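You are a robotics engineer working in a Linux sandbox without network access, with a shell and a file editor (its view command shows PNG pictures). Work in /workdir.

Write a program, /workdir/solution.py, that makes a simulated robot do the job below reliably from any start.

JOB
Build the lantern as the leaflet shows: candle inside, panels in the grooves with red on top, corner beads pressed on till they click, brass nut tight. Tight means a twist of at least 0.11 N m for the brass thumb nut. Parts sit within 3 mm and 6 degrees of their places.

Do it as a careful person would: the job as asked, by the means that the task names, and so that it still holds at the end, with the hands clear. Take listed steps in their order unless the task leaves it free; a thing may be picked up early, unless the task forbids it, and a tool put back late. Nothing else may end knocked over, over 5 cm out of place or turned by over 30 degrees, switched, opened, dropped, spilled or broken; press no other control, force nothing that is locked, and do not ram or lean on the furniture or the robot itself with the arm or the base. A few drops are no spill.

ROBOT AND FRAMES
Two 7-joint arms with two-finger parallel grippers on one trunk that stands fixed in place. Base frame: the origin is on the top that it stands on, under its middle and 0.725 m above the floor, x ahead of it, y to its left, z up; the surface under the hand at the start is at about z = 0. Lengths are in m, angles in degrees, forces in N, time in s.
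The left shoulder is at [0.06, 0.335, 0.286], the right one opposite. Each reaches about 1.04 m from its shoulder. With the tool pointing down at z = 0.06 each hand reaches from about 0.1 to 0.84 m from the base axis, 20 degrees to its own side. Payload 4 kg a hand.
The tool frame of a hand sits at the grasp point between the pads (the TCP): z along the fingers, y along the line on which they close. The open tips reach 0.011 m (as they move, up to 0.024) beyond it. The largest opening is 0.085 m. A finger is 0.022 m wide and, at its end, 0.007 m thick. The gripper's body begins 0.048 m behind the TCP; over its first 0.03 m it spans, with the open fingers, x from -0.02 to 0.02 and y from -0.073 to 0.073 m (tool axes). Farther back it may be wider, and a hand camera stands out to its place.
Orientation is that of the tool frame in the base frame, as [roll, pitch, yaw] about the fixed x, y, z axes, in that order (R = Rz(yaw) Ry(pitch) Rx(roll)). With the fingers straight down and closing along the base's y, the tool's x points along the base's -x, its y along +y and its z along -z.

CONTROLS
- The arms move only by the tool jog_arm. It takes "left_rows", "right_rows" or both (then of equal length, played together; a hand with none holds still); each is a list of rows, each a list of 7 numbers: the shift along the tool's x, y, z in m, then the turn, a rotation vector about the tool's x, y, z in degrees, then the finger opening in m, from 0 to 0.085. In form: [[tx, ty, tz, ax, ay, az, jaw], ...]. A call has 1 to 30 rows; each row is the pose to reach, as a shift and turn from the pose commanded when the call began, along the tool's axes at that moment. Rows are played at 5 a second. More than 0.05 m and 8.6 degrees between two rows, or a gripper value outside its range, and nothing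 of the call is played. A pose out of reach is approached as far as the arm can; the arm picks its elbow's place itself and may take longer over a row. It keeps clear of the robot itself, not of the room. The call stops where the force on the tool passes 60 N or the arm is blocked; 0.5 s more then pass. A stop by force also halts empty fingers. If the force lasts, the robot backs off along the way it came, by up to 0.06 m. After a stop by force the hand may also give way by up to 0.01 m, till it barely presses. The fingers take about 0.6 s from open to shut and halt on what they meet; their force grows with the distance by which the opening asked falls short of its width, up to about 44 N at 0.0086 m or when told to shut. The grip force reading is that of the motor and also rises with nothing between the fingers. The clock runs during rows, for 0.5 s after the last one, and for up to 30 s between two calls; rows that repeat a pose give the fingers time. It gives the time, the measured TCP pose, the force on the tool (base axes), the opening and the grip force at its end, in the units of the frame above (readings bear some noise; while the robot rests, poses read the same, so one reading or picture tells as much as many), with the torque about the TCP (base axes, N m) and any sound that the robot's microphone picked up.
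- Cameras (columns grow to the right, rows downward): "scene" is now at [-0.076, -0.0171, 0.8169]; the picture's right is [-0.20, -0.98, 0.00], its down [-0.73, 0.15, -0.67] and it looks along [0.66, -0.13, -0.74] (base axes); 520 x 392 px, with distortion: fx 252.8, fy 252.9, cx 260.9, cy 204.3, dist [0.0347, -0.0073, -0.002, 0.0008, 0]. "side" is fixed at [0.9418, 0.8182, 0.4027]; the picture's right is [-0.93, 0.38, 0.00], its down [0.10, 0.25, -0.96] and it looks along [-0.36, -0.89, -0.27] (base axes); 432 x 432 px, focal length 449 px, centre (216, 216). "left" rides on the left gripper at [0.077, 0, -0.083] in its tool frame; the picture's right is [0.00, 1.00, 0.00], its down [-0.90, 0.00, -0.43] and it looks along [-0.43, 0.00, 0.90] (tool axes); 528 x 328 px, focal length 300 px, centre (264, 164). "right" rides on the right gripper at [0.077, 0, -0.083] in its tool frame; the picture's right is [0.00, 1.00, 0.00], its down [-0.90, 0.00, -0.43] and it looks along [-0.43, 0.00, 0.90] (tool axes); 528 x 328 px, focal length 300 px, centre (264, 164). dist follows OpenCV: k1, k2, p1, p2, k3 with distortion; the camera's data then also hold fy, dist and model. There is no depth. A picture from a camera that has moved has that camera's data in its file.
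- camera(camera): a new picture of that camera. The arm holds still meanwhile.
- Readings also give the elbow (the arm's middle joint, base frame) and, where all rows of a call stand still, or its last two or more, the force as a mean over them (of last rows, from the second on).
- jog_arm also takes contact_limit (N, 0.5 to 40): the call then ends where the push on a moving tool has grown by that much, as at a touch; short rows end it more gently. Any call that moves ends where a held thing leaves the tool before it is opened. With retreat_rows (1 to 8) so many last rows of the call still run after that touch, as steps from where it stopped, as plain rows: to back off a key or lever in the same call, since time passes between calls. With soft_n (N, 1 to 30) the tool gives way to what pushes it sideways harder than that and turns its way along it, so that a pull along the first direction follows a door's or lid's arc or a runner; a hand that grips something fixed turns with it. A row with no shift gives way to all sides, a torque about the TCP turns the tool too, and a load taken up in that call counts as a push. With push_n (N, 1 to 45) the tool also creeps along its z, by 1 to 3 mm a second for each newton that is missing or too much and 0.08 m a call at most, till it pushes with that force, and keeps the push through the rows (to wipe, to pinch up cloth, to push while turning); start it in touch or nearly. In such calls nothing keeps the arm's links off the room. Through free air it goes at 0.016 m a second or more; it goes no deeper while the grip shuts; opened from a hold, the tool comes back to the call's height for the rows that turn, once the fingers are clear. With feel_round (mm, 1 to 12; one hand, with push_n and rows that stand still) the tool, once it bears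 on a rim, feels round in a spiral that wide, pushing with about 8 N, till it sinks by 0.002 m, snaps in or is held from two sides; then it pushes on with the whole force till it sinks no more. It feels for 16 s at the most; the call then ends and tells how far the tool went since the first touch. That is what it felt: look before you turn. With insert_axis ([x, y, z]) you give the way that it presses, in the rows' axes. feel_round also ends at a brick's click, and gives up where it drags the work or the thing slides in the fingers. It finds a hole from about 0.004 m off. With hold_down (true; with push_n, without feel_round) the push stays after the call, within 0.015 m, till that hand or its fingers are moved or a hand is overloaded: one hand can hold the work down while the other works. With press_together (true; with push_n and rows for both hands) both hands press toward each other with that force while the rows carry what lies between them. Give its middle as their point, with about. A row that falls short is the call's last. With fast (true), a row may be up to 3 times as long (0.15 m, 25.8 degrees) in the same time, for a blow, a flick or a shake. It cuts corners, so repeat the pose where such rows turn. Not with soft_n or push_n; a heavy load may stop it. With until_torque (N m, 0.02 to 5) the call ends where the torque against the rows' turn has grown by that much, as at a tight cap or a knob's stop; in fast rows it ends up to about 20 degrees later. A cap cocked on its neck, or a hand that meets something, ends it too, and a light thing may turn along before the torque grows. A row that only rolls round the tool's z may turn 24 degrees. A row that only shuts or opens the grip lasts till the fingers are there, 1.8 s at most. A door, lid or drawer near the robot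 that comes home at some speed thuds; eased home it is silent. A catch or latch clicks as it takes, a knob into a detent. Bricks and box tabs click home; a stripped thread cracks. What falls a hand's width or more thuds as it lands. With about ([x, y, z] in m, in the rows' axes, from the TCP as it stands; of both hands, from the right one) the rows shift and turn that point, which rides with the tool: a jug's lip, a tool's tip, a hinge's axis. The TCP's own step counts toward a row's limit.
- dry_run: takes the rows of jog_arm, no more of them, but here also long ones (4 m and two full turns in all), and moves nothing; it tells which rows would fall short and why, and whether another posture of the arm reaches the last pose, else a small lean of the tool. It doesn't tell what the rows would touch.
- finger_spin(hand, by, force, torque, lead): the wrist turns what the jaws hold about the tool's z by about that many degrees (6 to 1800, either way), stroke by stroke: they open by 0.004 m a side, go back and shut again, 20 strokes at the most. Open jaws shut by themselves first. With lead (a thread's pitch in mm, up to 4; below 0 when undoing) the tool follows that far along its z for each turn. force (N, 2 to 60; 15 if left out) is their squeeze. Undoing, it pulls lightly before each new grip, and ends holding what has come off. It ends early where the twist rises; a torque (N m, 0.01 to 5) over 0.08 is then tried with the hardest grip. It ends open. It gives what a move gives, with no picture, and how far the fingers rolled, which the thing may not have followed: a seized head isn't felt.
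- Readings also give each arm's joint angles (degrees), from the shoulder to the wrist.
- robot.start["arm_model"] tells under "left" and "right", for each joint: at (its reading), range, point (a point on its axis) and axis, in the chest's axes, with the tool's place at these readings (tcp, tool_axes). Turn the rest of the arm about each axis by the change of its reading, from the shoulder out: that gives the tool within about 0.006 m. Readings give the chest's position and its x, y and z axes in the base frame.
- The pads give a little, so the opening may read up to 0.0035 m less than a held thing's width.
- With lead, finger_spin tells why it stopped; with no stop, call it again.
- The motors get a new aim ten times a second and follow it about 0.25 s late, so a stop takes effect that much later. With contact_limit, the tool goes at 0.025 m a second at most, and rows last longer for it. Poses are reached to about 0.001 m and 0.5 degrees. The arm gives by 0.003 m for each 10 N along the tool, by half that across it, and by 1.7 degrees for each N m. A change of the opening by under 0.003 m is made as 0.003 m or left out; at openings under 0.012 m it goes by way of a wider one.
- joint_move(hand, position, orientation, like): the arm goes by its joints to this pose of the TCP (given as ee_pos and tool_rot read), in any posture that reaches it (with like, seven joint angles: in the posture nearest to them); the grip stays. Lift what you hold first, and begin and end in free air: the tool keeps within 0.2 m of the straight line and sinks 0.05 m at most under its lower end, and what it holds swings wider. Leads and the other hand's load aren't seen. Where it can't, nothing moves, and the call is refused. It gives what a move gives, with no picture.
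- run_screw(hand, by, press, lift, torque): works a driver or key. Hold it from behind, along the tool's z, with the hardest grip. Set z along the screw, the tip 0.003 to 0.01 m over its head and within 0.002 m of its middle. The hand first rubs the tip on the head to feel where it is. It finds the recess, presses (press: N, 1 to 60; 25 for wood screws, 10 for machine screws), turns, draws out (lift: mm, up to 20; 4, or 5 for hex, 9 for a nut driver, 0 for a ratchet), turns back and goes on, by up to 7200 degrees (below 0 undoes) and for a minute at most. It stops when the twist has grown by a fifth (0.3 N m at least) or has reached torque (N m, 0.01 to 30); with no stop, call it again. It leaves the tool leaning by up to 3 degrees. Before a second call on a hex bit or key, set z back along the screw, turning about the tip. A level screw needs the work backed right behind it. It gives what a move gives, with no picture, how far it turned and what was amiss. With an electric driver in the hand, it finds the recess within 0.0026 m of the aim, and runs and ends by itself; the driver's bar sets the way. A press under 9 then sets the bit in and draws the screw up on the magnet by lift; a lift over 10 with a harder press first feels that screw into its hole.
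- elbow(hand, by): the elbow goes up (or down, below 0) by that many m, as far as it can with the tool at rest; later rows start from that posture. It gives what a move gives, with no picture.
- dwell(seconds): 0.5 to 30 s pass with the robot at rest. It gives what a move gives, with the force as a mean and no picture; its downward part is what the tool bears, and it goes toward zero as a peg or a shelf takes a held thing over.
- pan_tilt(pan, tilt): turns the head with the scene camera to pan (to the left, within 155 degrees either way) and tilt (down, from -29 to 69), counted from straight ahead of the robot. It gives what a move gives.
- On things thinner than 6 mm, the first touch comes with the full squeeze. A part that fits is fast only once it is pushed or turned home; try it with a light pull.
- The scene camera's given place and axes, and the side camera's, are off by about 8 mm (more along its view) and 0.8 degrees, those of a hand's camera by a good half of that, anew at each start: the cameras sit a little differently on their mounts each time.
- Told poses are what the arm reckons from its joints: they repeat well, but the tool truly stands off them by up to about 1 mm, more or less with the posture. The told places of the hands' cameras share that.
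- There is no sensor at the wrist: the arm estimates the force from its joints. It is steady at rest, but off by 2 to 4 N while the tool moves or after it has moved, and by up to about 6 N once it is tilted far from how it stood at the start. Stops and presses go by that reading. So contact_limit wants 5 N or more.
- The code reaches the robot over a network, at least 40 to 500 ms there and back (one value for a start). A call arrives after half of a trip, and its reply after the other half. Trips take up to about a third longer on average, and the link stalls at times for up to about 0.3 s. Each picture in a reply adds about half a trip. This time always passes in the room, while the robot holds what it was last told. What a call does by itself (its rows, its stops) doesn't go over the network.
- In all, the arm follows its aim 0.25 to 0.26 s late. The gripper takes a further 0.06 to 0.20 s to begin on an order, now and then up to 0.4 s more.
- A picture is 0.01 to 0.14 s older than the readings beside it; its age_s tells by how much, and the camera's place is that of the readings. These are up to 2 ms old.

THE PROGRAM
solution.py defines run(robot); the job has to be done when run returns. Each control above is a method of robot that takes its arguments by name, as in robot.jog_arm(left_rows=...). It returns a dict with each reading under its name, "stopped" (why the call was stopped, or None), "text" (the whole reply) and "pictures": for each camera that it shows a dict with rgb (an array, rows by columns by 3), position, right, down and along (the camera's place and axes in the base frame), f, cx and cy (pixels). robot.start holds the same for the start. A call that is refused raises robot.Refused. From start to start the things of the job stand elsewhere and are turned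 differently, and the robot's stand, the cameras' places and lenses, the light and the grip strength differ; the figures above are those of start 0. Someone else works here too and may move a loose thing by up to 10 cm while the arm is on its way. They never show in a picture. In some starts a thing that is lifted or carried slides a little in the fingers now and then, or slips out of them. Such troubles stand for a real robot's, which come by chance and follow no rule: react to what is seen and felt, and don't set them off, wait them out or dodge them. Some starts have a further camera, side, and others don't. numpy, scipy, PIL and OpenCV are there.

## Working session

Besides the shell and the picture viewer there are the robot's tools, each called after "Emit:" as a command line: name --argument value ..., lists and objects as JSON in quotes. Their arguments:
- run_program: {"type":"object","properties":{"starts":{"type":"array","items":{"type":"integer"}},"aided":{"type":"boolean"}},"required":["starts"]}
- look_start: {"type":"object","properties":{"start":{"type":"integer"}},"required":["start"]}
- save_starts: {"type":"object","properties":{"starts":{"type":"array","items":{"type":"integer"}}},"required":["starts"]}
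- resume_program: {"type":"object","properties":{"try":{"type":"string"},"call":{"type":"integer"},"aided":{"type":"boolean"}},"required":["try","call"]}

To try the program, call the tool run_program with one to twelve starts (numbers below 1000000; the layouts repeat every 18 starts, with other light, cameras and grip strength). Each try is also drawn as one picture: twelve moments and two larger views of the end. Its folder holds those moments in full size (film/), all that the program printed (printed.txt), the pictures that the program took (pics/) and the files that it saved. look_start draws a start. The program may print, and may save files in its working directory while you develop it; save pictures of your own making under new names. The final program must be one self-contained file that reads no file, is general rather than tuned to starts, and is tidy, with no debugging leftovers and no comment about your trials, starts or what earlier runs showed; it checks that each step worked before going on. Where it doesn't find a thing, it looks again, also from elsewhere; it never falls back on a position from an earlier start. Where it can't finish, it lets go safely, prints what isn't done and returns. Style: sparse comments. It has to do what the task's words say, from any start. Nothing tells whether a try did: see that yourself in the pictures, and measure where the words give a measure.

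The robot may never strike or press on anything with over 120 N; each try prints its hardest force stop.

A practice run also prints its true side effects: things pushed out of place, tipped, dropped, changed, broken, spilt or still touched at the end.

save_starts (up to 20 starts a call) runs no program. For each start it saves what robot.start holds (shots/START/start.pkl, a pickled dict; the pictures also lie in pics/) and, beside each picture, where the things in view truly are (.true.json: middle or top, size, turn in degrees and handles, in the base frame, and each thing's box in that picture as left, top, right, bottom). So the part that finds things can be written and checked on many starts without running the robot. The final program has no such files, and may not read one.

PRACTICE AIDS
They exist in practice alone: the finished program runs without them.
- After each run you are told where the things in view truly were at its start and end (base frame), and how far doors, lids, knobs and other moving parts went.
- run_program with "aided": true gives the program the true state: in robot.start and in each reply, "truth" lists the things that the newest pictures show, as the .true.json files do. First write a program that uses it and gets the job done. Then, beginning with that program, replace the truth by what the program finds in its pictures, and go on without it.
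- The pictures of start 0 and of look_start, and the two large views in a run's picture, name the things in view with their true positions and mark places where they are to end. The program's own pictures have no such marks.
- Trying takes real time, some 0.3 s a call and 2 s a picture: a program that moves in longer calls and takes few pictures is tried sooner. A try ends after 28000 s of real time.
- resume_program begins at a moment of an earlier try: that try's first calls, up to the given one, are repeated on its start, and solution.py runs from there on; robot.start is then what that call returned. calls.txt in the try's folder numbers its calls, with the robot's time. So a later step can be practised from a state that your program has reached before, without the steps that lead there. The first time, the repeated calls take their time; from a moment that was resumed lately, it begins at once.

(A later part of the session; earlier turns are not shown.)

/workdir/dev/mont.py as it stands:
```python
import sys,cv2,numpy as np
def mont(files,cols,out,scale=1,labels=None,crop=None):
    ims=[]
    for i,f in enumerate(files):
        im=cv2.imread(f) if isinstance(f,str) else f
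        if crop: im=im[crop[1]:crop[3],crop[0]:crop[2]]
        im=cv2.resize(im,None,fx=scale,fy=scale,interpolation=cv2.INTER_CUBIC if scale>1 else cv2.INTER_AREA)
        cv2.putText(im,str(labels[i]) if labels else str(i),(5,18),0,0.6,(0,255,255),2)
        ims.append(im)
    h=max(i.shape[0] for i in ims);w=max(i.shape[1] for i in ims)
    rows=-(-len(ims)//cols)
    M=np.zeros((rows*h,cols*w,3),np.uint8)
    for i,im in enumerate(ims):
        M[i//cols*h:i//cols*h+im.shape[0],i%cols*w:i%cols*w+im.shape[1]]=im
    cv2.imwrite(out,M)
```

```bash
cd /workdir; head -32 runs/005_start0/printed.txt | cut -c1-175; python3 - <<'E'
import pickle,numpy as np
from scipy.spatial.transform import Rotation as Rot
np.set_printoptions(precision=2,suppress=True,linewidth=200)
for e in pickle.load(open('runs/005_start0/log.pkl','rb'))[12:]:
    h=e['side'];st=e['o'];c=e['cam']
    R=Rot.from_euler('xyz',st[h+'_tool_rot'],degrees=True).as_matrix()
    d=c['position']-st[h+'_ee_pos']
    print(h,(st[h+'_ee_pos']-e['p'])*1000,Rot.from_matrix(R@e['R'].T).as_rotvec(degrees=True),R.T@d*1000,st[h+'_joint angles'])
E
```

```text
left go [0.4  0.3  0.32] t 2.1 at [0.4003, 0.2992, 0.3202] [-180.0, 0.1, 180.0] F [1.0, -1.2, -0.7] 0.0853 [-27.0, 7.1, -36.0, 98.0, 4.3, 76.2, 170.2] None [] 1.3
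right go [ 0.55 -0.04  0.12] t 4.9 at [0.5508, -0.0409, 0.1208] [180.0, 0.0, 179.9] F [1.4, 0.1, -1.4] 0.0853 [3.6, 59.1, -60.5, 73.5, 50.6, 75.0, 116.5] None [] 1.9
   cam-cmd [-76.   -1.2  82.6] [ 4.298e-01 -9.000e-04 -9.029e-01] [ 0.002  1.    -0.   ]
[0.5507, -0.0409, 0.1207] [180.0, 0.0, 179.9] [1.4, 0.1, -1.4]
   cam-cmd [-76.   -1.1  82.5] [ 0.4295 -0.0011 -0.903 ] [ 1.8e-03  1.0e+00 -3.0e-04]
[0.5507, -0.0409, 0.1207] [180.0, 0.0, 179.9] [1.4, 0.1, -1.4]
   cam-cmd [-76.   -1.1  82.5] [ 0.4296 -0.0011 -0.903 ] [ 1.9e-03  1.0e+00 -3.0e-04]
[0.5507, -0.0409, 0.1207] [180.0, 0.0, 179.9] [1.4, 0.1, -1.4]
   cam-cmd [-76.   -1.1  82.5] [ 0.4296 -0.0011 -0.903 ] [ 1.8e-03  1.0e+00 -3.0e-04]
right go [ 0.5503 -0.0398  0.1198] t 10.4 at [0.55, -0.0393, 0.1198] [180.0, 0.0, 179.9] F [1.4, -0.9, -1.6] 0.0853 [3.9, 59.2, -60.4, 73.4, 50.7, 74.9, 116.4] None [] 0.9
   cam-cmd [-76.9   0.4  81.7] [ 0.4298 -0.0014 -0.9029] [ 1.7e-03  1.0e+00 -7.0e-04]
right go [ 0.5506 -0.0396  0.1196] t 11.3 at [0.55, -0.0393, 0.1198] [180.0, 0.0, 179.9] F [1.6, -0.9, -1.5] 0.0853 [3.9, 59.2, -60.4, 73.4, 50.7, 74.9, 116.4] None [] 2.1
   cam-cmd [-77.1   0.1  82. ] [ 0.43   -0.0011 -0.9028] [ 1.7e-03  1.0e+00 -4.0e-04]
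right go [ 0.5509 -0.0394  0.1194] t 12.3 at [0.551, -0.0394, 0.1198] [180.0, 0.0, 179.9] F [1.2, -0.4, -1.9] 0.0853 [3.9, 59.2, -60.4, 73.2, 50.7, 75.0, 116.5] None [] 0.6
   cam-cmd [-76.3  -0.2  82.2] [ 4.299e-01 -9.000e-04 -9.029e-01] [ 1.4e-03  1.0e+00 -3.0e-04]
right go [ 0.5512 -0.0392  0.1192] t 13.3 at [0.551, -0.0395, 0.1198] [180.0, 0.0, 179.9] F [1.2, -0.4, -1.9] 0.0853 [3.9, 59.2, -60.4, 73.2, 50.7, 75.0, 116.5] None [] 0.4
   cam-cmd [-76.6  -0.4  82.5] [ 4.301e-01 -9.000e-04 -9.028e-01] [ 1.4e-03  1.0e+00 -4.0e-04]
right go [ 0.5515 -0.039   0.119 ] t 14.2 at [0.551, -0.0389, 0.119] [180.0, 0.0, -180.0] F [0.9, -0.2, -1.9] 0.0853 [4.0, 59.3, -60.3, 73.1, 50.7, 75.0, 116.5] None [] 0.6
   cam-cmd [-76.7  -0.2  82. ] [ 0.4298 -0.001  -0.9029] [ 1.4e-03  1.0e+00 -4.0e-04]
right go [ 0.5512 -0.0392  0.1192] t 15.6 at [0.5514, -0.039, 0.1194] [180.0, 0.0, 179.9] F [1.1, -0.2, -1.7] 0.0853 [4.0, 59.3, -60.4, 73.1, 50.7, 75.0, 116.5] None [] 0.7
   cam-cmd [-76.4  -0.1  81.9] [ 4.300e-01 -9.000e-04 -9.028e-01] [ 1.4e-03  1.0e+00 -3.0e-04]
right go [ 0.5509 -0.0394  0.1194] t 16.9 at [0.5514, -0.039, 0.1194] [180.0, 0.0, 179.9] F [1.1, -0.2, -1.8] 0.0853 [4.0, 59.3, -60.4, 73.1, 50.7, 75.0, 116.5] None [] 0.7
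   cam-cmd [-76.1   0.1  81.7] [ 4.300e-01 -9.000e-04 -9.028e-01] [ 1.4e-03  1.0e+00 -3.0e-04]
right go [ 0.5506 -0.0396  0.1196] t 18.3 at [0.5501, -0.0394, 0.1204] [180.0, 0.0, 179.9] F [0.8, -0.9, -1.6] 0.0853 [3.9, 59.1, -60.4, 73.4, 50.6, 74.9, 116.4] None [] 0.7
   cam-cmd [-76.8   0.3  82.6] [ 4.299e-01 -3.000e-04 -9.029e-01] [1.2e-03 1.0e+00 2.0e-04]
right go [ 0.55 -0.04  0.12] t 19.3 at [0.5502, -0.0394, 0.1202] [180.0, 0.0, 179.9] F [0.8, -0.8, -1.6] 0.0853 [3.9, 59.1, -60.4, 73.4, 50.6, 74.9, 116.4] None [] 0.5
right go [ 0.55 -0.04  0.12] t 20.5 at [0.5502, -0.0394, 0.1203] [180.0, 0.0, 179.9] F [0.8, -0.8, -1.7] 0.0853 [3.9, 59.1, -60.4, 73.4, 50.6, 74.9, 116.4] None [] 0.7
   cam-cmd [-76.2   0.6  82.1] [ 4.297e-01 -5.000e-04 -9.030e-01] [ 0.0013  1.     -0.    ]
right go [ 0.55 -0.04  0.2 ] t 21.8 at [0.5502, -0.0394, 0.2005] [179.9, 0.1, 179.9] F [0.3, -0.9, -0.5] 0.0853 [4.2, 54.3, -63.9, 66.7, 47.1, 84.3, 119.7] None [] 0.7
right go [ 0.55 -0.04  0.2 ] t 23.0 at [0.5498, -0.0395, 0.1999] [180.0, 0.0, 179.9] F [0.3, -0.9, -0.5] 0.0853 [4.2, 54.3, -63.8, 66.7, 47.1, 84.3, 119.7] None [] 0.6
   cam-cmd [-76.7   0.2  81.8] [ 4.297e-01 -5.000e-04 -9.030e-01] [ 0.0011  1.     -0.    ]
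right go [ 0.55 -0.04  0.2 ] t 24.9 at [0.5495, -0.0392, 0.2003] [179.9, -0.1, 135.0] F [0.5, -0.3, -1.0] 0.0853 [6.9, 50.4, -53.9, 66.8, 39.0, 80.3, 79.3] None [] 1.0
right [0.2 0.6 0.3] [ 0.  -0.  -0.1] [ 76.4   -0.13 -81.8 ] [3.9, 59.1, -60.4, 73.4, 50.6, 74.9, 116.4]
right [-0.2  0.5 -0.1] [ 0.  -0.  -0.1] [ 76.5   -0.43 -81.9 ] [4.2, 54.3, -63.8, 66.7, 47.1, 84.3, 119.7]
right [-0.1  0.   0.1] [0.14 0.14 0.2 ] [ 76.51   0.12 -82.03] [6.2, 55.6, -52.2, 73.6, 43.4, 71.0, 75.7]
right [ 0.2 -0.1  0.2] [0.1 0.2 0.1] [ 76.74   0.15 -81.97] [10.2, 51.8, -41.6, 73.6, 34.3, 67.1, 36.2]
right [ 0.2 -0.1 -0.1] [ 0.   0.  -0.1] [ 76.33   0.22 -81.94] [-7.4, 52.9, -52.8, 85.8, 29.6, 48.6, 44.0]
right [-0.1 -0.2  0.3] [ 0.3   0.09 -0.23] [ 77.02   0.21 -81.54] [25.7, 59.3, -32.1, 59.2, 40.4, 85.2, 32.2]
right [ 0.3  0.2 -0.3] [ 0.07 -0.21 -0.  ] [ 77.08   0.28 -81.73] [14.2, 46.5, -32.9, 71.2, 25.0, 69.1, -2.6]
right [-0.4  0.1 -0.3] [ 0.1 -0.1  0. ] [ 77.45   0.41 -81.97] [19.0, 46.9, -22.1, 74.5, 18.2, 61.8, -42.3]
right [-0.3 -0.1  0.7] [ 0.1 -0.2  0. ] [ 77.59   0.41 -81.53] [19.1, 48.3, -22.0, 55.2, 16.5, 78.9, -36.4]
right [-0.1 -0.1  0.8] [-0.2 -0.2  0. ] [ 76.81   0.49 -81.87] [12.9, 52.0, -40.2, 54.5, 31.2, 82.4, 45.1]
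left [0.3 1.1 0.3] [-0.1  0.  -0. ] [ 77.7    0.15 -83.5 ] [23.1, 54.5, -32.1, 61.9, 27.3, 70.3, 127.0]
left [ 0.2  0.6 -1.1] [-0.1  0.  -0. ] [ 77.5    0.55 -83.6 ] [23.8, 50.6, -33.3, 54.6, 25.5, 80.8, 129.2]
left [-0.2  0.7 -0.4] [ 0.07  0.07 -0.1 ] [ 76.79   0.86 -83.6 ] [26.8, 52.9, -23.0, 61.9, 19.6, 68.8, 86.5]
left [-0.3  0.3  0.2] [-0.1 -0.1 -0.1] [ 76.55   0.82 -83.57] [31.1, 51.3, -12.9, 62.6, 10.9, 67.1, 46.5]
left [-0.4 -0.2 -0.1] [ 0.   -0.09  0.23] [ 76.54   0.6  -83.99] [15.1, 47.3, -24.5, 78.8, 1.0, 46.0, 58.6]
left [-0.5  0.4  0. ] [ 0.1  -0.09 -0.03] [ 75.88   0.65 -83.35] [42.6, 64.2, -5.1, 40.5, 18.6, 90.1, 42.2]
left [ 0.   0.4 -0.1] [-0.07  0.07  0.  ] [ 76.16  -0.07 -83.6 ] [35.1, 48.6, -3.9, 59.2, 3.0, 72.4, 6.4]
left [ 0.2  0.4 -0.3] [0.1 0.3 0.1] [ 75.87  -0.45 -84.  ] [39.5, 50.7, 5.8, 62.4, -4.9, 67.4, -33.0]
left [-0.   0.8  0.1] [ 0.1  0.2 -0. ] [ 76.41  -0.48 -83.57] [36.1, 54.2, 6.0, 39.8, -5.0, 86.3, -31.2]
left [-0.1  0.6 -0.3] [ 0.  -0.2  0.2] [ 76.5    0.57 -83.9 ] [31.2, 54.5, -10.1, 40.1, 8.3, 85.7, 52.1]
left [0.4 0.1 0.1] [ 0.1  0.1 -0. ] [ 77.55   0.55 -83.66] [3.2, 9.9, -30.4, 132.0, 7.8, 39.9, 140.7]
left [0.4 0.1 0.1] [ 0.1  0.1 -0. ] [ 77.55   0.55 -83.66] [3.2, 9.9, -30.4, 132.0, 7.8, 39.9, 140.7]
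left [0.4 0.1 0.1] [ 0.1  0.1 -0. ] [ 77.55   0.55 -83.66] [3.2, 9.9, -30.4, 132.0, 7.8, 39.9, 140.7]
left [0.4 0.1 0.1] [ 0.1  0.1 -0. ] [ 77.55   0.55 -83.66] [3.2, 9.9, -30.4, 132.0, 7.8, 39.9, 140.7]
left [0.4 0.1 0.1] [ 0.1  0.1 -0. ] [ 77.55   0.55 -83.66] [3.2, 9.9, -30.4, 132.0, 7.8, 39.9, 140.7]
```

```bash
cd /workdir; python3 - <<'E'
import pickle,sys; sys.path.insert(0,'dev')
from mont import *
l=pickle.load(open('runs/005_start0/log.pkl','rb'))
ims=[l[i]['cam']['rgb'][:,:,::-1].copy() for i in (32,34,35,36)]
mont(ims,2,'v/a.png',scale=2.4,crop=(80,170,450,328))
mont([l[16]['cam']['rgb'][:,:,::-1].copy(),l[17]['cam']['rgb'][:,:,::-1].copy()],2,'v/b.png',scale=2.5,crop=(90,0,440,328))
E
```

```text
(no output)
```

View /workdir/v/a.png

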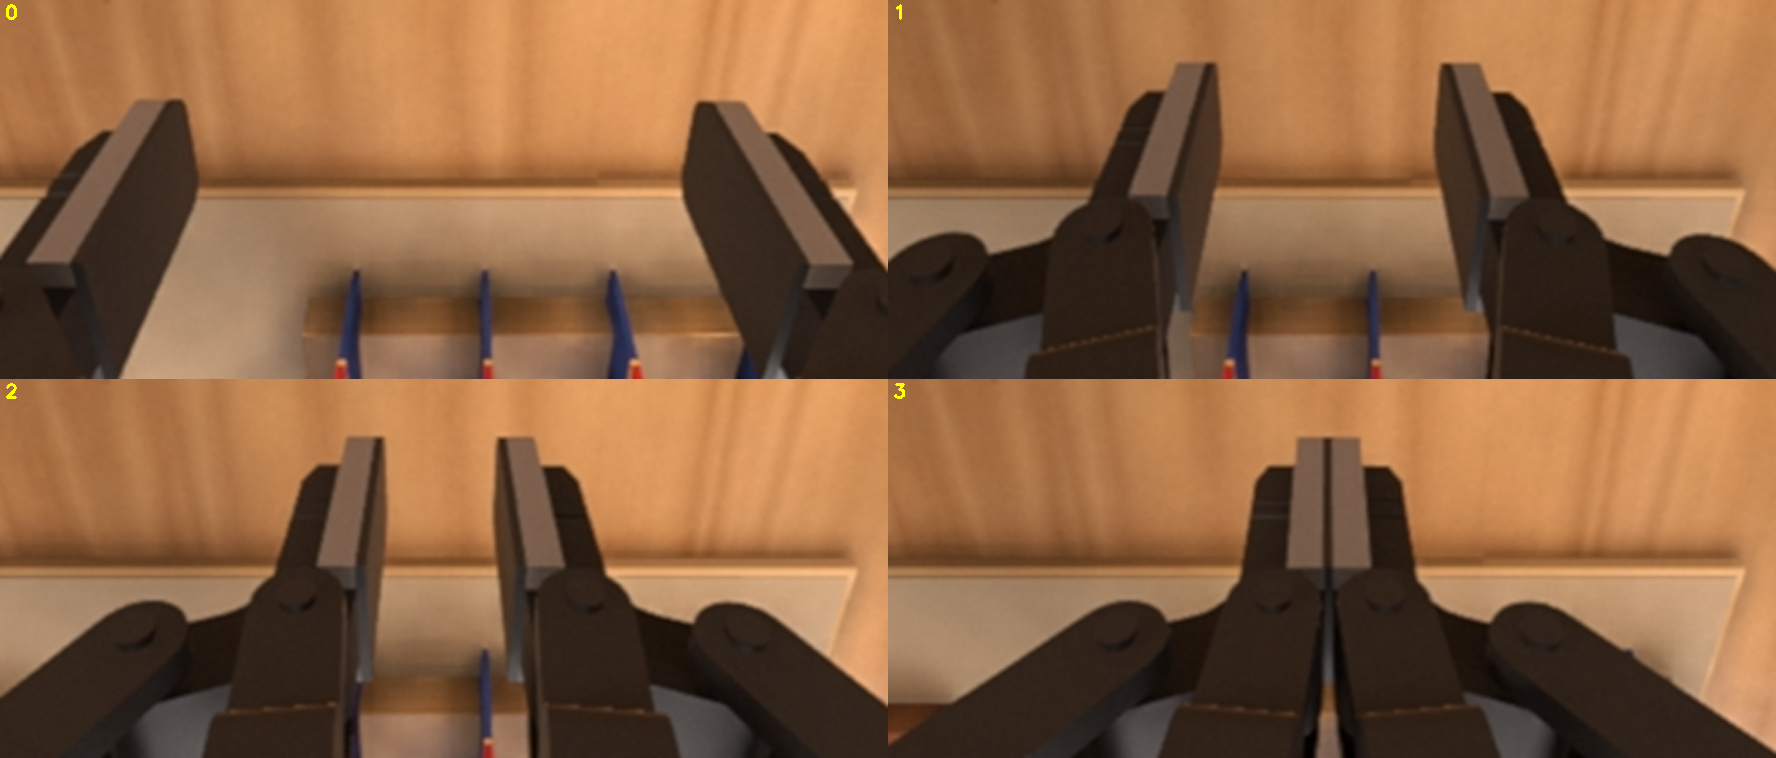

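View /workdir/v/b.png

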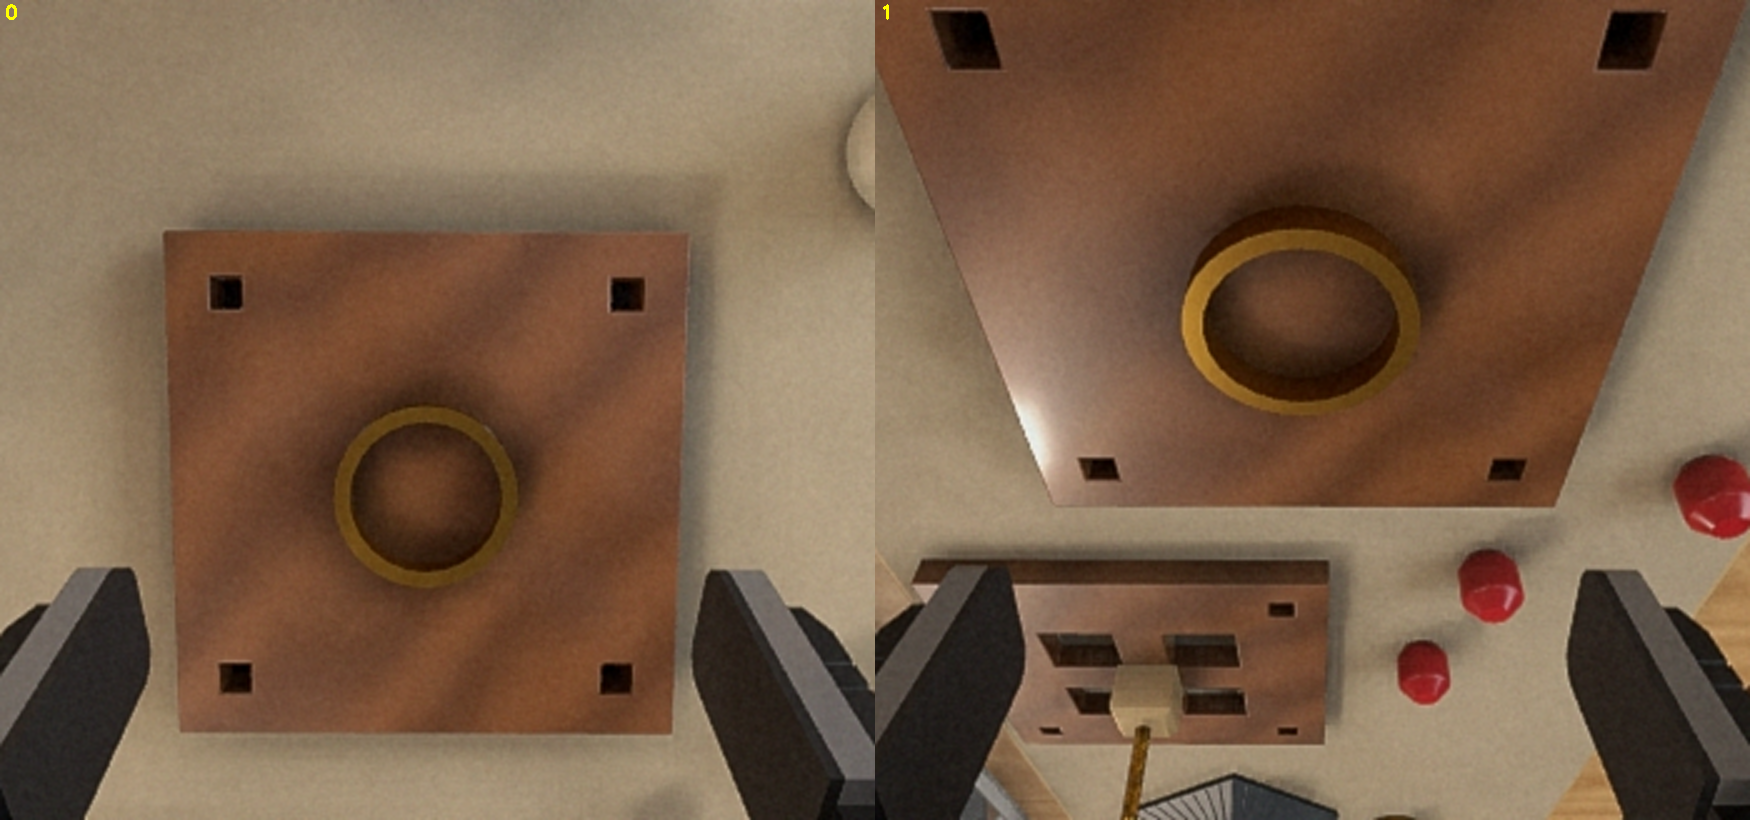

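```bash
cd /workdir; mkdir -p src; cat > src/10_geom.py <<'E'
"""Builds the festive lantern in the leaflet's order, guided by the two hand cameras."""
import cv2
import numpy as np
from scipy.spatial import ConvexHull
from scipy.spatial.transform import Rotation

MM = 0.001
X, Y, Z = np.eye(3)


# ---------------------------------------------------------------- poses

def unit(v):
    return v / np.maximum(np.linalg.norm(v, axis=-1, keepdims=True), 1e-12)


def pose(p=(0, 0, 0), R=np.eye(3)):
    T = np.eye(4)
    T[:3, :3], T[:3, 3] = R, p
    return T


def shift(x=0.0, y=0.0, z=0.0):
    return pose((x, y, z))


def turn(axis, degrees):
    return pose(R=Rotation.from_rotvec(np.radians(degrees) * np.asarray(axis, float)).as_matrix())


def nudge(x):
    return pose(x[:3], cv2.Rodrigues(np.array(x[3:6], float))[0])


def inv(T):
    return pose(-T[:3, :3].T @ T[:3, 3], T[:3, :3].T)


def apply(T, points):
    return np.asarray(points) @ T[:3, :3].T + T[:3, 3]


def rotvec(T):
    return Rotation.from_matrix(T[:3, :3]).as_rotvec(degrees=True)


def wrap(angle, period=360.0):
    return (angle + period / 2) % period - period / 2


def yaw_of(T):
    return np.degrees(np.arctan2(T[1, 0] - T[0, 1], T[0, 0] + T[1, 1]))


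def tilt_of(T):
    return np.degrees(np.arccos(np.clip(T[2, 2], -1, 1)))


def flat(p, yaw=0.0):
    return pose(p) @ turn(Z, yaw)


def tipped(axis):
    """The shortest turn from upright to this axis."""
    side = np.cross(Z, axis)
    return turn(unit(side) if side.any() else X, np.degrees(np.arccos(np.clip(axis[2], -1, 1))))


def gap(a, b):
    return np.linalg.norm(a[:3, 3] - b[:3, 3])


FLIP = turn(Y, 180)


def down(p, yaw=0.0, lean=0.0):
    """Tool pointing down; at yaw 0 the fingers close along y and the camera is on the robot's side."""
    return flat(p, yaw) @ FLIP @ turn(Y, lean)


E
cat > src/20_shape.py <<'E'
# ---------------------------------------------------------------- shapes

def box(x, y, z):
    spans = [s if np.ndim(s) else (-s / 2, s / 2) for s in (x, y, z)]
    return np.array([(a, b, c) for a in spans[0] for b in spans[1] for c in spans[2]]) * MM


def lathe(profile, sides=24):
    a = np.arange(sides) * 2 * np.pi / sides
    return np.vstack([np.c_[r * np.cos(a), r * np.sin(a), np.full(sides, z)] for r, z in profile]) * MM


def square(side, z, x=0.0, y=0.0):
    return np.array([(x + a * side / 2, y + b * side / 2, z) for a, b in ((1, 1), (-1, 1), (-1, -1), (1, -1))]) * MM


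class Shape:
    """Convex solids plus outlines drawn on upward faces; `blind` solids only hide things."""

    def __init__(self, solids, loops=(), blind=(), crease=50, tone=None):
        self.tone = tone
        self.points = np.vstack([*solids, *blind])
        self.planes = [np.unique(ConvexHull(s).equations.round(7), axis=0) for s in [*solids, *blind]]
        edges = []
        for solid in solids:
            hull = ConvexHull(solid)
            for i, others in enumerate(hull.neighbors):
                for k, j in enumerate(others):
                    n1, n2 = hull.equations[[i, j], :3]
                    if j > i and n1 @ n2 < 0.9999:
                        a, b = solid[np.delete(hull.simplices[i], k)]
                        edges.append([*a, *b, *n1, *n2, n1 @ n2 < np.cos(np.radians(crease))])
        for loop in loops:
            edges += [[*a, *b, *Z, *Z, True] for a, b in zip(loop, np.roll(loop, -1, 0))]
        edges = np.array(edges, float)
        self.a, self.b, self.n1, self.n2 = (edges[:, k:k + 3] for k in (0, 3, 6, 9))
        self.sharp = edges[:, 12] > 0

    def hides(self, eye, points, slack=0.25 * MM):
        hidden = np.zeros(len(points), bool)
        for planes in self.planes:
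            start = planes[:, :3] @ eye + planes[:, 3] + slack
            rate = (points - eye) @ planes[:, :3].T
            t = -start / np.where(np.abs(rate) < 1e-12, 1e-12, rate)
            enter = np.where(rate < 0, t, 0).max(1)
            leave = np.where(rate >= 0, t, 1).min(1)
            hidden |= np.maximum(enter, 0) < np.minimum(leave, 1)
        return hidden


E
cat > src/30_view.py <<'E'
# ---------------------------------------------------------------- pictures and model fitting

class View:
    def __init__(self, picture, hand):
        self.rgb = np.ascontiguousarray(picture["rgb"])
        self.img = cv2.GaussianBlur(self.rgb.astype(np.float32), (0, 0), 0.6)
        self.f, self.centre = picture["f"], np.array([picture["cx"], picture["cy"]]) - 0.5
        self.size = np.array(self.rgb.shape[1::-1])
        self.hand, self.opening = hand, hand.opening
        told = pose(picture["position"], np.c_[picture["right"], picture["down"], picture["along"]])
        u, _, vt = np.linalg.svd(told[:3, :3])
        told[:3, :3] = u @ vt
        self.tool = pose(hand.offset) @ told @ inv(MOUNT)

    @property
    def cam(self):
        return self.tool @ self.hand.mount

    def pixels(self, local):
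        return local[..., :2] / np.maximum(local[..., 2:], 1e-4) * self.f + self.centre

    def project(self, points):
        return self.pixels(apply(inv(self.cam), points))

    def rays(self, uv):
        uv = np.asarray(uv, float)
        return np.concatenate([(uv - self.centre) / self.f, np.ones_like(uv[..., :1])], -1) @ self.cam[:3, :3].T

    def at_height(self, uv, z):
        rays, eye = self.rays(uv), self.cam[:3, 3]
        return eye + rays * (z - eye[2]) / np.minimum(rays[..., 2:], -1e-3)

    def inside(self, uv, margin=0):
        return np.all((uv >= margin) & (uv <= self.size - 1 - margin), -1)

    def colours(self, uv):
        at = np.asarray(uv, np.float32).reshape(len(uv), -1, 2)
        if not len(at):
            return np.zeros((*uv.shape[:-1], 3))
        return cv2.remap(self.img, at, None, cv2.INTER_LINEAR,
                         borderMode=cv2.BORDER_REPLICATE).reshape(*uv.shape[:-1], 3)

    def hidden(self, points, others=()):
        """Which world points lie outside the picture, behind the fingers or behind other things."""
        hidden = ~self.inside(self.project(points), 3)
        for shape, T in [(gripper(self.opening), self.tool), *others]:
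            back = inv(T)
            hidden |= shape.hides(apply(back, self.cam[:3, 3]), apply(back, points))
        return hidden


def outline(view, shape, T, others=(), spacing=4.0):
    """Visible points on a shape's edges (its own frame), their outward normals in the picture,
    and whether each is on the silhouette."""
    local = inv(view.cam) @ T
    eye = inv(local)[:3, 3]
    sight = unit(eye - shape.a)
    f1, f2 = (sight * shape.n1).sum(1), (sight * shape.n2).sum(1)
    rim = (f1 > 0) != (f2 > 0)
    use = np.flatnonzero(rim | (shape.sharp & (np.minimum(f1, f2) > 0.12)))
    ua, ub = (view.pixels(apply(local, e[use])) for e in (shape.a, shape.b))
    length = np.minimum(np.linalg.norm(ub - ua, axis=1), 600)
    count = np.where(length > 1.0, np.maximum(length // spacing - 1, 1), 0).astype(int)
    row = np.repeat(np.arange(len(use)), count)
    part = (np.arange(len(row)) - np.repeat(np.cumsum(count) - count, count) + 1) / (count[row] + 1)
    edge = use[row]
    points = shape.a[edge] + part[:, None] * (shape.b[edge] - shape.a[edge])
    normals = unit((ub - ua)[row]) @ np.array([[0, 1], [-1, 0]])
    out = view.pixels(apply(local, points + MM * unit(shape.n1 + shape.n2)[edge])) - view.pixels(apply(local, points))
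    normals *= np.where((out * normals).sum(1) < 0, -1, 1)[:, None]
    seen = ~shape.hides(eye, points)
    if shape is not pads(view.opening):
        seen &= ~view.hidden(apply(T, points), others)
    else:
        seen &= view.inside(view.pixels(apply(local, points)), 3)
    return points[seen], normals[seen], rim[edge][seen]


def edge_profiles(view, shape, uv, normals, rim, steps):
    """Edge strength along each normal. A shape's tone is the colour direction in which it stands out."""
    along = normals @ np.array([[0, 1], [-1, 0]])
    span = np.r_[steps[0] - 1, steps[0] - 0.5, steps, steps[-1] + 0.5, steps[-1] + 1]
    line = uv[:, None] + span[None, :, None] * normals[:, None]
    colour = sum(view.colours(line + k * along[:, None]) for k in (-1.0, 0, 1.0)) / 3
    change = colour[:, :-4] - colour[:, 4:]
    strength = np.linalg.norm(change, axis=2)
    if shape.tone is not None:
        strength[rim] = np.maximum(change[rim] @ unit(np.array(shape.tone, float)), 0)
    return strength


def find_edges(view, shape, uv, normals, rim, reach):
    steps = np.arange(-reach - 0.5, reach + 0.6, 0.5)
    g = edge_profiles(view, shape, uv, normals, rim, steps)
    left, mid, right = g[:, :-2], g[:, 1:-1], g[:, 2:]
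    score = np.where((mid >= left) & (mid > right), np.sqrt(mid), 0) * np.exp(-0.7 * (steps[1:-1] / reach) ** 2)
    best, rows = score.argmax(1), np.arange(len(g))
    a, b, c = left[rows, best], mid[rows, best], right[rows, best]
    offset = steps[1:-1][best] + 0.25 * np.clip((a - c) / np.minimum(a - 2 * b + c, -1e-6), -1, 1)
    return offset, np.where(score[rows, best] > 0, np.clip((b - 5) / 15, 0, 1), 0)


class Fit:
    """Fits parameters so that modelled edges meet those in the pictures.

    `scene(x)` lists (view, shape, pose, things that may hide it); `spread` is the prior of x."""

    def __init__(self, scene, spread, reaches=(8, 5, 3, 2, 2), x=None):
        spread = np.array(spread, float)
        self.x = np.zeros(len(spread)) if x is None else np.array(x, float)
        for reach in reaches:
            marks = [self.measure(*term, reach) for term in scene(self.x)]
            trust = np.concatenate([m[3] for m in marks])

            def misses(x):
                return np.concatenate([((view.project(apply(T, m[0])) - m[2]) * m[1]).sum(1)
                                       for (view, _, T, _), m in zip(scene(x), marks)])

            miss = misses(self.x)
            J = np.array([misses(self.x + 1e-3 * d) - miss for d in np.diag(spread)]).T * 1e3
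            step, left = np.zeros(len(spread)), miss
            for scale in (reach, reach / 2, reach / 3, reach / 4):
                weight = 0.5 * trust / (1 + (left / scale) ** 2) ** 2
                H = J.T @ (J * weight[:, None]) + np.eye(len(spread))
                step = -np.linalg.solve(H, J.T @ (weight * miss) + self.x / spread)
                left = miss + J @ step
            self.x = self.x + step * spread
        hit = trust * np.exp(-0.5 * (left / 0.9) ** 2)
        self.hits = np.split(hit, np.cumsum([len(m[3]) for m in marks])[:-1])
        self.count, self.quality = len(hit), hit.sum() / max(len(hit), 8)
        self.error = np.sqrt(np.diag(np.linalg.inv(H))) * spread
        self.left = left

    @staticmethod
    def measure(view, shape, T, others, reach):
        points, normals, rim = outline(view, shape, T, others)
        uv = view.project(apply(T, points))
        offset, trust = find_edges(view, shape, uv, normals, rim, reach)
        return points, normals, uv + offset[:, None] * normals, trust


E
cat > src/25_models.py <<'E'
MOUNT = pose((0.077, 0, -0.083), np.array([[0, -0.9028, -0.43], [1, 0, 0], [0, -0.43, 0.9028]]))
MOUNT[:3, :3] = Rotation.from_matrix(MOUNT[:3, :3]).as_matrix()
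PADP = dict(tip=-32.4, w=22.0, t=7.5, l=37.5, y=0.0)

def tip(opening):
    return (PADP['tip'] + np.sqrt(57.1 ** 2 - (opening / MM / 2 - 5.4) ** 2)) * MM

_c = {}
def pads(opening):
    k = ('p', round(opening, 4), *PADP.values())
    if k not in _c:
        y, z = opening / MM / 2 + PADP['y'], tip(opening) / MM
        _c[k] = Shape([box(PADP['w'], (s * y, s * (y + PADP['t'])), (z - PADP['l'], z)) for s in (1, -1)])
    return _c[k]

def gripper(opening):
    k = ('g', round(opening, 4))
    if k not in _c:
        y, z = opening / MM / 2, tip(opening) / MM
        parts = []
        for s in (1, -1):
            parts.append(box(24, (s * (y - 0.8), s * (y + 8.5)), (z - 39, z + 1)))
            parts.append(np.vstack([box(18, (s * y, s * (y + 14)), (z - 8, z - 7)), box(18, (s * y, s * (y + 21)), (z - 50, z - 40))]))
            parts.append(np.vstack([box(42, (s * (y - 0), s * (y + 14)), (z - 52, z - 42)), box(42, (s * 4, s * 20), (-85, -75))]))
            parts.append(box(30, (s * (y + 5), s * (y + 45)), (z - 75, z - 44)))
        _c[k] = Shape(parts)
    return _c[k]
E
cat > dev/tools.py <<'E'
import sys,glob,pickle,os
sys.path.insert(0,'/workdir/dev')
from mont import mont
for _f in sorted(glob.glob('/workdir/src/[1-8]*.py')): exec(compile(open(_f).read(),_f,'exec'))
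np.set_printoptions(precision=2,suppress=True,linewidth=200)
class FH:
    def __init__(s): s.offset=np.zeros(3); s.mount=MOUNT.copy(); s.opening=0.085
def load_old(f):
    H={'left':FH(),'right':FH()}; log=pickle.load(open(f,'rb')); V=[]
    for h in H:
        d=[e['o'][h+'_ee_pos']-View(e['cam'],H[h]).tool[:3,3] for e in log if e['side']==h]
        if d: H[h].offset=np.mean(d,0)
    for e in log:
        h=H[e['side']]; h.opening=e['o'][e['side']+'_opening']; v=View(e['cam'],h); v.tag=e['tag']; v.side=e['side']; V.append(v)
    return H,V
def draw(view,terms,s=3,crop=None,pad=25,col=(0,255,0)):
    im=cv2.resize(view.rgb[:,:,::-1],None,fx=s,fy=s,interpolation=cv2.INTER_CUBIC); U=[]
    for t in terms:
        sh,T=t[:2]
        P,N,rim=outline(view,sh,T,t[2] if len(t)>2 else (),spacing=3); uv=view.project(apply(T,P)); U.append(uv)
        for q in uv: cv2.circle(im,tuple(np.round(((q+.5)*s-.5)*16).astype(int)),14,col,-1,cv2.LINE_AA,4)
    if crop=='auto':
        U=np.vstack(U); crop=(*np.maximum(U.min(0)-pad,0).astype(int),*(U.max(0)+pad).astype(int)) if len(U) else None
    if crop is not None: im=im[crop[1]*s:crop[3]*s,crop[0]*s:crop[2]*s]
    return np.ascontiguousarray(im)
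def scan(make,p,terms,keys,step=0.3,reach=2,rounds=3):
    """coordinate fit of shape parameters; terms(shape)->[(view,shape,T,others)]"""
    def cost(q):
        sh=make(q); c=[];w=[]
        for v,s,T,o in terms(sh):
            P,N,rim=outline(v,s,T,o,spacing=2); uv=v.project(apply(T,P))
            off,tr=find_edges(v,s,uv,N,rim,reach); c.append(tr*np.exp(-.5*(off/.8)**2))
        c=np.concatenate(c); return c.mean()
    for r in range(rounds):
        for k in keys:
            ds=np.array([-2,-1,0,1,2])*step; cs=[cost({**p,k:p[k]+d}) for d in ds]
            a=np.polyfit(ds,cs,2); d=np.clip(-a[1]/2/a[0],ds[0],ds[-1]) if a[0]<0 else ds[np.argmax(cs)]
            p[k]=round(float(p[k]+d),2)
    return cost(p)
E
cat > dev/cal1.py <<'E'
from tools import *
H,V=load_old('runs/005_start0/log.pkl')
bp=dict(side=136,h=14,pitch=52,hole=8.5,ri=19,ro=23,rh=8)
def mk(p):
    c=[(a*p['pitch'],b*p['pitch']) for a in(1,-1) for b in(1,-1)]
    return Shape([box(p['side'],p['side'],(-p['h'],0))],[square(p['hole'],0,*q) for q in c]+[lathe([(p['ri'],p['rh'])],32),lathe([(p['ro'],p['rh'])],32)])
res={}
for rep in range(3):
  for h in ('right','left'):
    vs=[v for v in V if v.side==h and v.tag=='base'][-10:]; hand=H[h]; sh=mk(bp)
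    def scene(x):
        hand.mount=MOUNT@nudge(x[:6]); T=flat([.55+x[6],-.04+x[7],.023+x[8]],np.degrees(x[9]))
        return [(v,sh,T,()) for v in vs]
    f=Fit(scene,[.005]*3+[.015]*3+[.01,.01,.01,.05],(16,12,8,5,3,2,2) if rep==0 else (3,2,2),x=res.get(h,(None,))[0])
    T=scene(f.x)[0][2]; res[h]=(f.x,T,vs)
    print(h,hand.offset*1e3,f.x*1e3,f.error*1e3,f.quality,np.array([q.mean() for q in f.hits]))
  print(scan(mk,bp,lambda s:[(v,s,res[h][1],()) for h in res for v in res[h][2]],bp.keys(),0.5 if rep==0 else .25,3,2),bp)
for h in res:
    for v in res[h][2]:
        T=res[h][1]; f=Fit(lambda x:[(v,mk(bp),pose(x[:3])@T@turn(Z,np.degrees(x[3])),())],[.003]*3+[.02],(3,2,2)); print(h,f.x*1e3,round(f.quality,2))
pickle.dump({h:H[h].mount for h in H},open('dev/mount0.pkl','wb'))
mont([draw(v,[(mk(bp),res[h][1]),(pads(v.opening),v.tool)],2) for h in res for v in res[h][2][:1]],2,'v/a.png')
E
time python3 dev/cal1.py
```

```text
right [-0.38  0.34  1.18] [ 2.19 -2.66  2.79 -4.95 -0.67 -2.17 -0.25  4.68  1.76 -2.05] [0.23 0.28 0.23 0.98 1.04 1.62 0.05 0.05 0.25 1.82] 0.8111823957369314 [0.8  0.79 0.77 0.78 0.82 0.8  0.87 0.82 0.82 0.86]
left [ 0.68 -0.56 -0.67] [-0.48  1.55 -6.1  -0.41  4.79 -4.34  0.02  4.38  0.94  0.83] [0.26 0.3  0.3  1.05 1.12 1.77 0.06 0.05 0.3  2.02] 0.787666791086548 [0.79 0.81 0.79 0.72 0.8  0.78 0.8  0.79 0.81 0.81]
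0.8544958186810445 {'side': 135.84, 'h': 16.0, 'pitch': 52.17, 'hole': 8.18, 'ri': 19.35, 'ro': 23.7, 'rh': 8.51}
right [-0.38  0.34  1.18] [ 2.13 -2.86  2.79 -5.74 -0.51 -1.98 -0.24  4.7   1.79 -2.28] [0.2  0.24 0.21 0.88 0.89 1.41 0.05 0.04 0.23 1.63] 0.8869327607795716 [0.88 0.84 0.85 0.85 0.9  0.9  0.94 0.91 0.87 0.92]
left [ 0.68 -0.56 -0.67] [-0.36  1.52 -6.17 -0.78  4.23 -4.45  0.04  4.39  1.11  0.8 ] [0.22 0.26 0.27 0.91 0.96 1.54 0.05 0.05 0.27 1.79] 0.8716013969817589 [0.87 0.87 0.88 0.81 0.87 0.9  0.88 0.89 0.87 0.87]
0.8573811251927655 {'side': 135.8, 'h': 16.13, 'pitch': 52.16, 'hole': 8.23, 'ri': 19.4, 'ro': 23.66, 'rh': 8.43}
right [-0.38  0.34  1.18] [ 2.15 -2.87  2.8  -5.83 -0.58 -1.82 -0.24  4.7   1.83 -2.42] [0.19 0.24 0.21 0.86 0.88 1.4  0.05 0.04 0.22 1.62] 0.8904806874201171 [0.88 0.84 0.86 0.85 0.91 0.91 0.94 0.91 0.88 0.93]
left [ 0.68 -0.56 -0.67] [-0.34  1.5  -6.18 -0.85  4.16 -4.5   0.04  4.39  1.17  0.88] [0.22 0.26 0.27 0.92 0.96 1.54 0.05 0.05 0.27 1.79] 0.8711745093125649 [0.88 0.87 0.88 0.81 0.87 0.9  0.88 0.89 0.87 0.87]
0.8584168474005387 {'side': 135.77, 'h': 16.38, 'pitch': 52.14, 'hole': 8.23, 'ri': 19.4, 'ro': 23.66, 'rh': 8.39}
right [-0.09  0.17  0.26 -0.39] 0.9
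right [-0.1  -0.08 -0.38  0.35] 0.85
right [ 0.1  -0.09  0.16  0.11] 0.88
right [-0.02 -0.17 -0.07  2.27] 0.86
right [-0.12 -0.07 -0.21 -1.34] 0.92
right [-0.03 -0.02  0.02  2.71] 0.93
right [ 0.09  0.07  0.07 -0.51] 0.95
right [ 0.08  0.01 -0.02 -1.2 ] 0.92
right [-0.04 -0.12 -0.1  -1.43] 0.88
right [-0.04  0.02 -0.01  0.75] 0.93
left [-0.17 -0.12  0.14  0.87] 0.9
left [ 0.17 -0.02 -0.03  1.55] 0.88
left [-0.07  0.1  -0.    0.91] 0.88
left [-0.25  0.04 -0.35  0.06] 0.85
left [0.17 0.19 0.25 0.81] 0.9
left [-0.09  0.53 -0.28 -0.9 ] 0.95
left [-0.02  0.11 -0.11 -1.63] 0.88
left [ 0.29 -0.02  0.41 -0.89] 0.92
left [ 0.26 -0.16  0.21 -2.76] 0.89
left [-0.2   0.32 -0.74  0.03] 0.9
real	0m9.254s
user	0m9.210s
sys	0m0.172s
```

View /workdir/v/a.png

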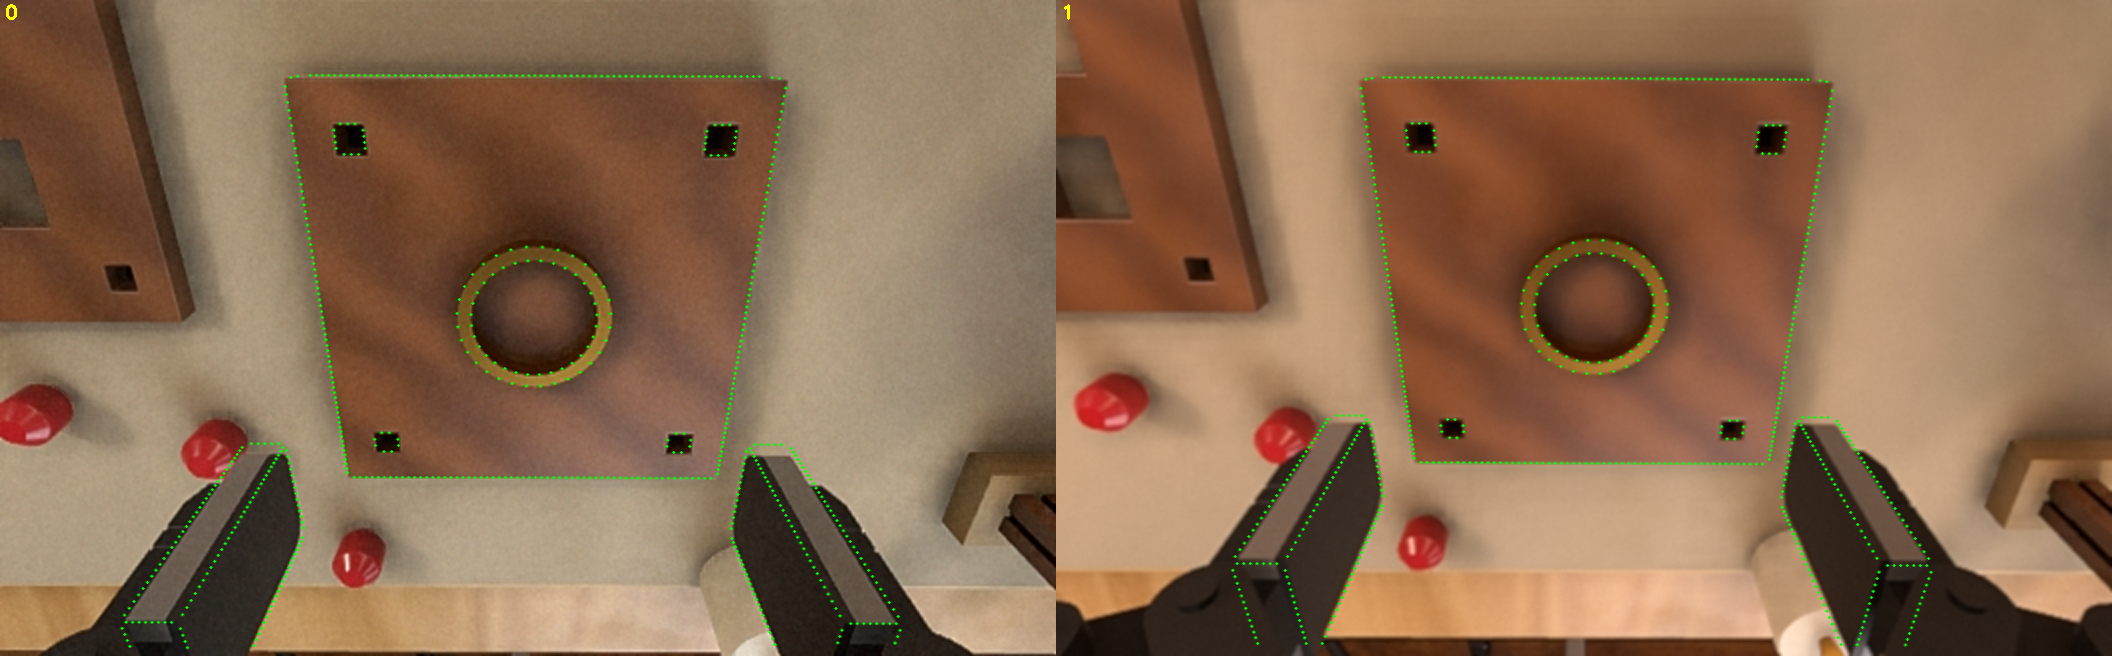

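```bash
cd /workdir; cat > src/40_hand.py <<'E'
# ---------------------------------------------------------------- hands

class Trouble(Exception):
    """A step went wrong."""


class Hand:
    def __init__(self, robot, side):
        self.robot, self.side = robot, side
        self.sign = 1 if side == "left" else -1
        self.mount, self.offset = MOUNT.copy(), np.zeros(3)
        self.read(robot.start)
        self.aim, self.jaw = self.at.copy(), 0.085
        self.offset = self.at[:3, 3] - View(robot.start["pictures"][side], self).tool[:3, 3]

    def read(self, reply):
        get = lambda name: reply[f"{self.side}_{name}"]
        self.reply = reply
        self.at = pose(get("ee_pos"), Rotation.from_euler("xyz", get("tool_rot"), degrees=True).as_matrix())
        self.force, self.opening = np.array(get("contact_force")), get("opening")
        self.joints = np.array(get("joint angles"))

    def look(self):
        return View(self.robot.camera(camera=self.side)["pictures"][self.side], self)

    def heading(self, T):
        """The tool's yaw, counted the way round that the wrist allows."""
        middle = np.degrees(np.arctan2(T[1, 3] - self.sign * 0.335, T[0, 3] - 0.06)) + self.sign * 172
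        return middle + wrap(yaw_of(T @ FLIP) - middle)

    def path(self, start, end, step):
        yaws = self.heading(start), self.heading(end)
        if abs(yaws[1] - yaws[0]) > 345:
            yaws = yaws[0], yaws[0] + wrap(yaws[1] - yaws[0])
        leans = [rotvec(turn(Z, -yaw) @ T @ FLIP) for yaw, T in zip(yaws, (start, end))]
        swing = np.hypot(yaws[1] - yaws[0], np.linalg.norm(leans[1] - leans[0]))
        count = int(np.ceil(max(gap(start, end) / step, swing / 7.8, 1)))
        mix = lambda a, b, s: a + (b - a) * s
        return [flat(mix(start[:3, 3], end[:3, 3], s), mix(*yaws, s)) @ nudge([0, 0, 0, *np.radians(mix(*leans, s))])
                @ FLIP for s in np.arange(1, count + 1) / count]

    def play(self, poses, jaw, **options):
        rows = [[*map(float, (inv(self.aim) @ T)[:3, 3]), *map(float, rotvec(inv(self.aim) @ T)), float(jaw)]
                for T in poses]
        self.read(self.robot.jog_arm(**{self.side + "_rows": rows}, **options))
        self.jaw, stopped = jaw, self.reply["stopped"]
        self.aim = self.at.copy() if stopped else poses[-1]
        return stopped

    def move(self, *targets, jaw=None, step=0.045, rest=0, **options):
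        """Goes through the targets in straight lines; returns why it stopped early, if it did."""
        poses = [self.aim]
        for target in targets or [self.aim]:
            poses += self.path(poses[-1], target, step)
        poses = poses[1:] + [poses[-1]] * rest
        while poses:
            count = next((k for k, T in enumerate(poses[:30]) if np.linalg.norm(rotvec(inv(self.aim) @ T)) > 170), 30)
            stopped = self.play(poses[:count], self.jaw if jaw is None else jaw, **options)
            if stopped:
                return stopped
            poses = poses[count:]
        return None


E
cat > dev/dbg.py <<'E'

import pickle as _pk
LOG=[]
def _brief(r,side):
    known=('t:','left_','right_','chest','head','left joints','right joints')
    extra=[l for l in r['text'].split('\n') if not l.startswith(known)]
    return f"t{r['t']} {side[0]} at {np.round(np.array(r[side+'_ee_pos'])*1e3,1).tolist()} {r[side+'_tool_rot']} F{r[side+'_contact_force']} T{r[side+'_wrist_torque']} o{r[side+'_opening']*1e3:.1f} g{r[side+'_grasp_force']} j{np.round(r[side+'_joint angles']).astype(int).tolist()} {extra or ''}"
_play=Hand.play
def _p(self,poses,jaw,**k):
    s=_play(self,poses,jaw,**k); print('  .',_brief(self.reply,self.side),'err',np.round((self.at[:3,3]-poses[-1][:3,3])*1e3,1).tolist(),k or ''); return s
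Hand.play=_p
_look=Hand.look
def _l(self,*a,**k):
    v=_look(self,*a,**k)
    LOG.append(dict(side=self.side,rgb=v.rgb,tool=v.tool,opening=v.opening,f=v.f,centre=v.centre,mount=self.mount.copy(),t=self.reply['t'],at=self.at.copy()))
    print('  . view',len(LOG)-1)
    return v
Hand.look=_l
_run=run
def run(robot):
    try: _run(robot)
    finally: _pk.dump(LOG,open('log.pkl','wb'))
E
cat > dev/build.sh <<'E'
#!/bin/bash
# build.sh main.py [nodebug]
cd /workdir; cat src/[1-8]*.py $1 > solution.py; [ -z "$2" ] && cat dev/dbg.py >> solution.py; python3 -m py_compile solution.py
E
chmod +x dev/build.sh
cat >> dev/tools.py <<'E'
def load(run):
    f=run if run.endswith('.pkl') else glob.glob(f'/workdir/runs/{run}*/log.pkl')[0]
    log=pickle.load(open(f,'rb')); H={'left':FH(),'right':FH()}; V=[]
    for e in log:
        v=View.__new__(View); v.rgb=e['rgb']; v.img=cv2.GaussianBlur(v.rgb.astype(np.float32),(0,0),0.6); v.f=e['f']; v.centre=e['centre']; v.size=np.array(v.rgb.shape[1::-1])
        v.hand=H[e['side']]; v.hand.mount=e['mount']; v.opening=e['opening']; v.tool=e['tool']; v.side=e['side']; v.t=e['t']; v.e=e; V.append(v)
    return H,V
def bgr(v): return v.rgb[:,:,::-1].copy()
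E
cat > dev/x1.py <<'E'
def run(robot):
    L,R=Hand(robot,'left'),Hand(robot,'right')
    # multi views of right side parts
    for p,z in (((0.49,-0.22),0.13),((0.509,-0.409),0.11),((0.602,-0.434),0.07),((0.60,-0.18),0.07)):
        for yaw,lean in ((-20,0),(-100,-25),(-180,15)) if p[0]>0.55 else ((-20,0),(-100,0),(-180,-15)):
            R.move(down((*p,z),yaw,lean)); R.look()
    R.move(down((0.5,-0.3,0.3),-90))
    for yaw,lean in ((90,0),(90,-25),(180,0)):
        L.move(down((0.635,0.155,0.30),yaw,0),down((0.635,0.155,0.2),yaw,lean)); L.look()
    L.move(down((0.68,0.057,0.25),180),down((0.68,0.057,0.11),180));L.look()
    L.move(down((0.68,0.057,0.11),90));L.look()
    L.move(down((0.68,0.057,0.25),90),down((0.495,0.19,0.25),180),down((0.495,0.19,0.16),180));L.look()
    L.move(down((0.495,0.19,0.17),90));L.look()
    L.move(down((0.635,0.155,0.25),90),jaw=0.04)
    L.move(down((0.635,0.155,0.122),90),step=0.03);L.look()
    L.move(jaw=0.0);L.look()
    L.move(down((0.635,0.155,0.14),90),step=0.01)
    L.move(down((0.635,0.155,0.3),90),down((0.55,0.05,0.28),90));L.look()
    # right camera looks along +y
    for y,z in ((-0.05,0.20),(-0.08,0.26),(-0.15,0.34)):
        R.move(down((0.55,y-0.05,z),-270,-55)); R.look()
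    L.move(down((0.55,0.05,0.28),180)); R.look()
    R.move(down((0.55,-0.02,0.18),-270,-60)); R.look()
    R.move(down((0.55,-0.2,0.3),-270,0))
E
dev/build.sh dev/x1.py
```

```text
(no output)
```

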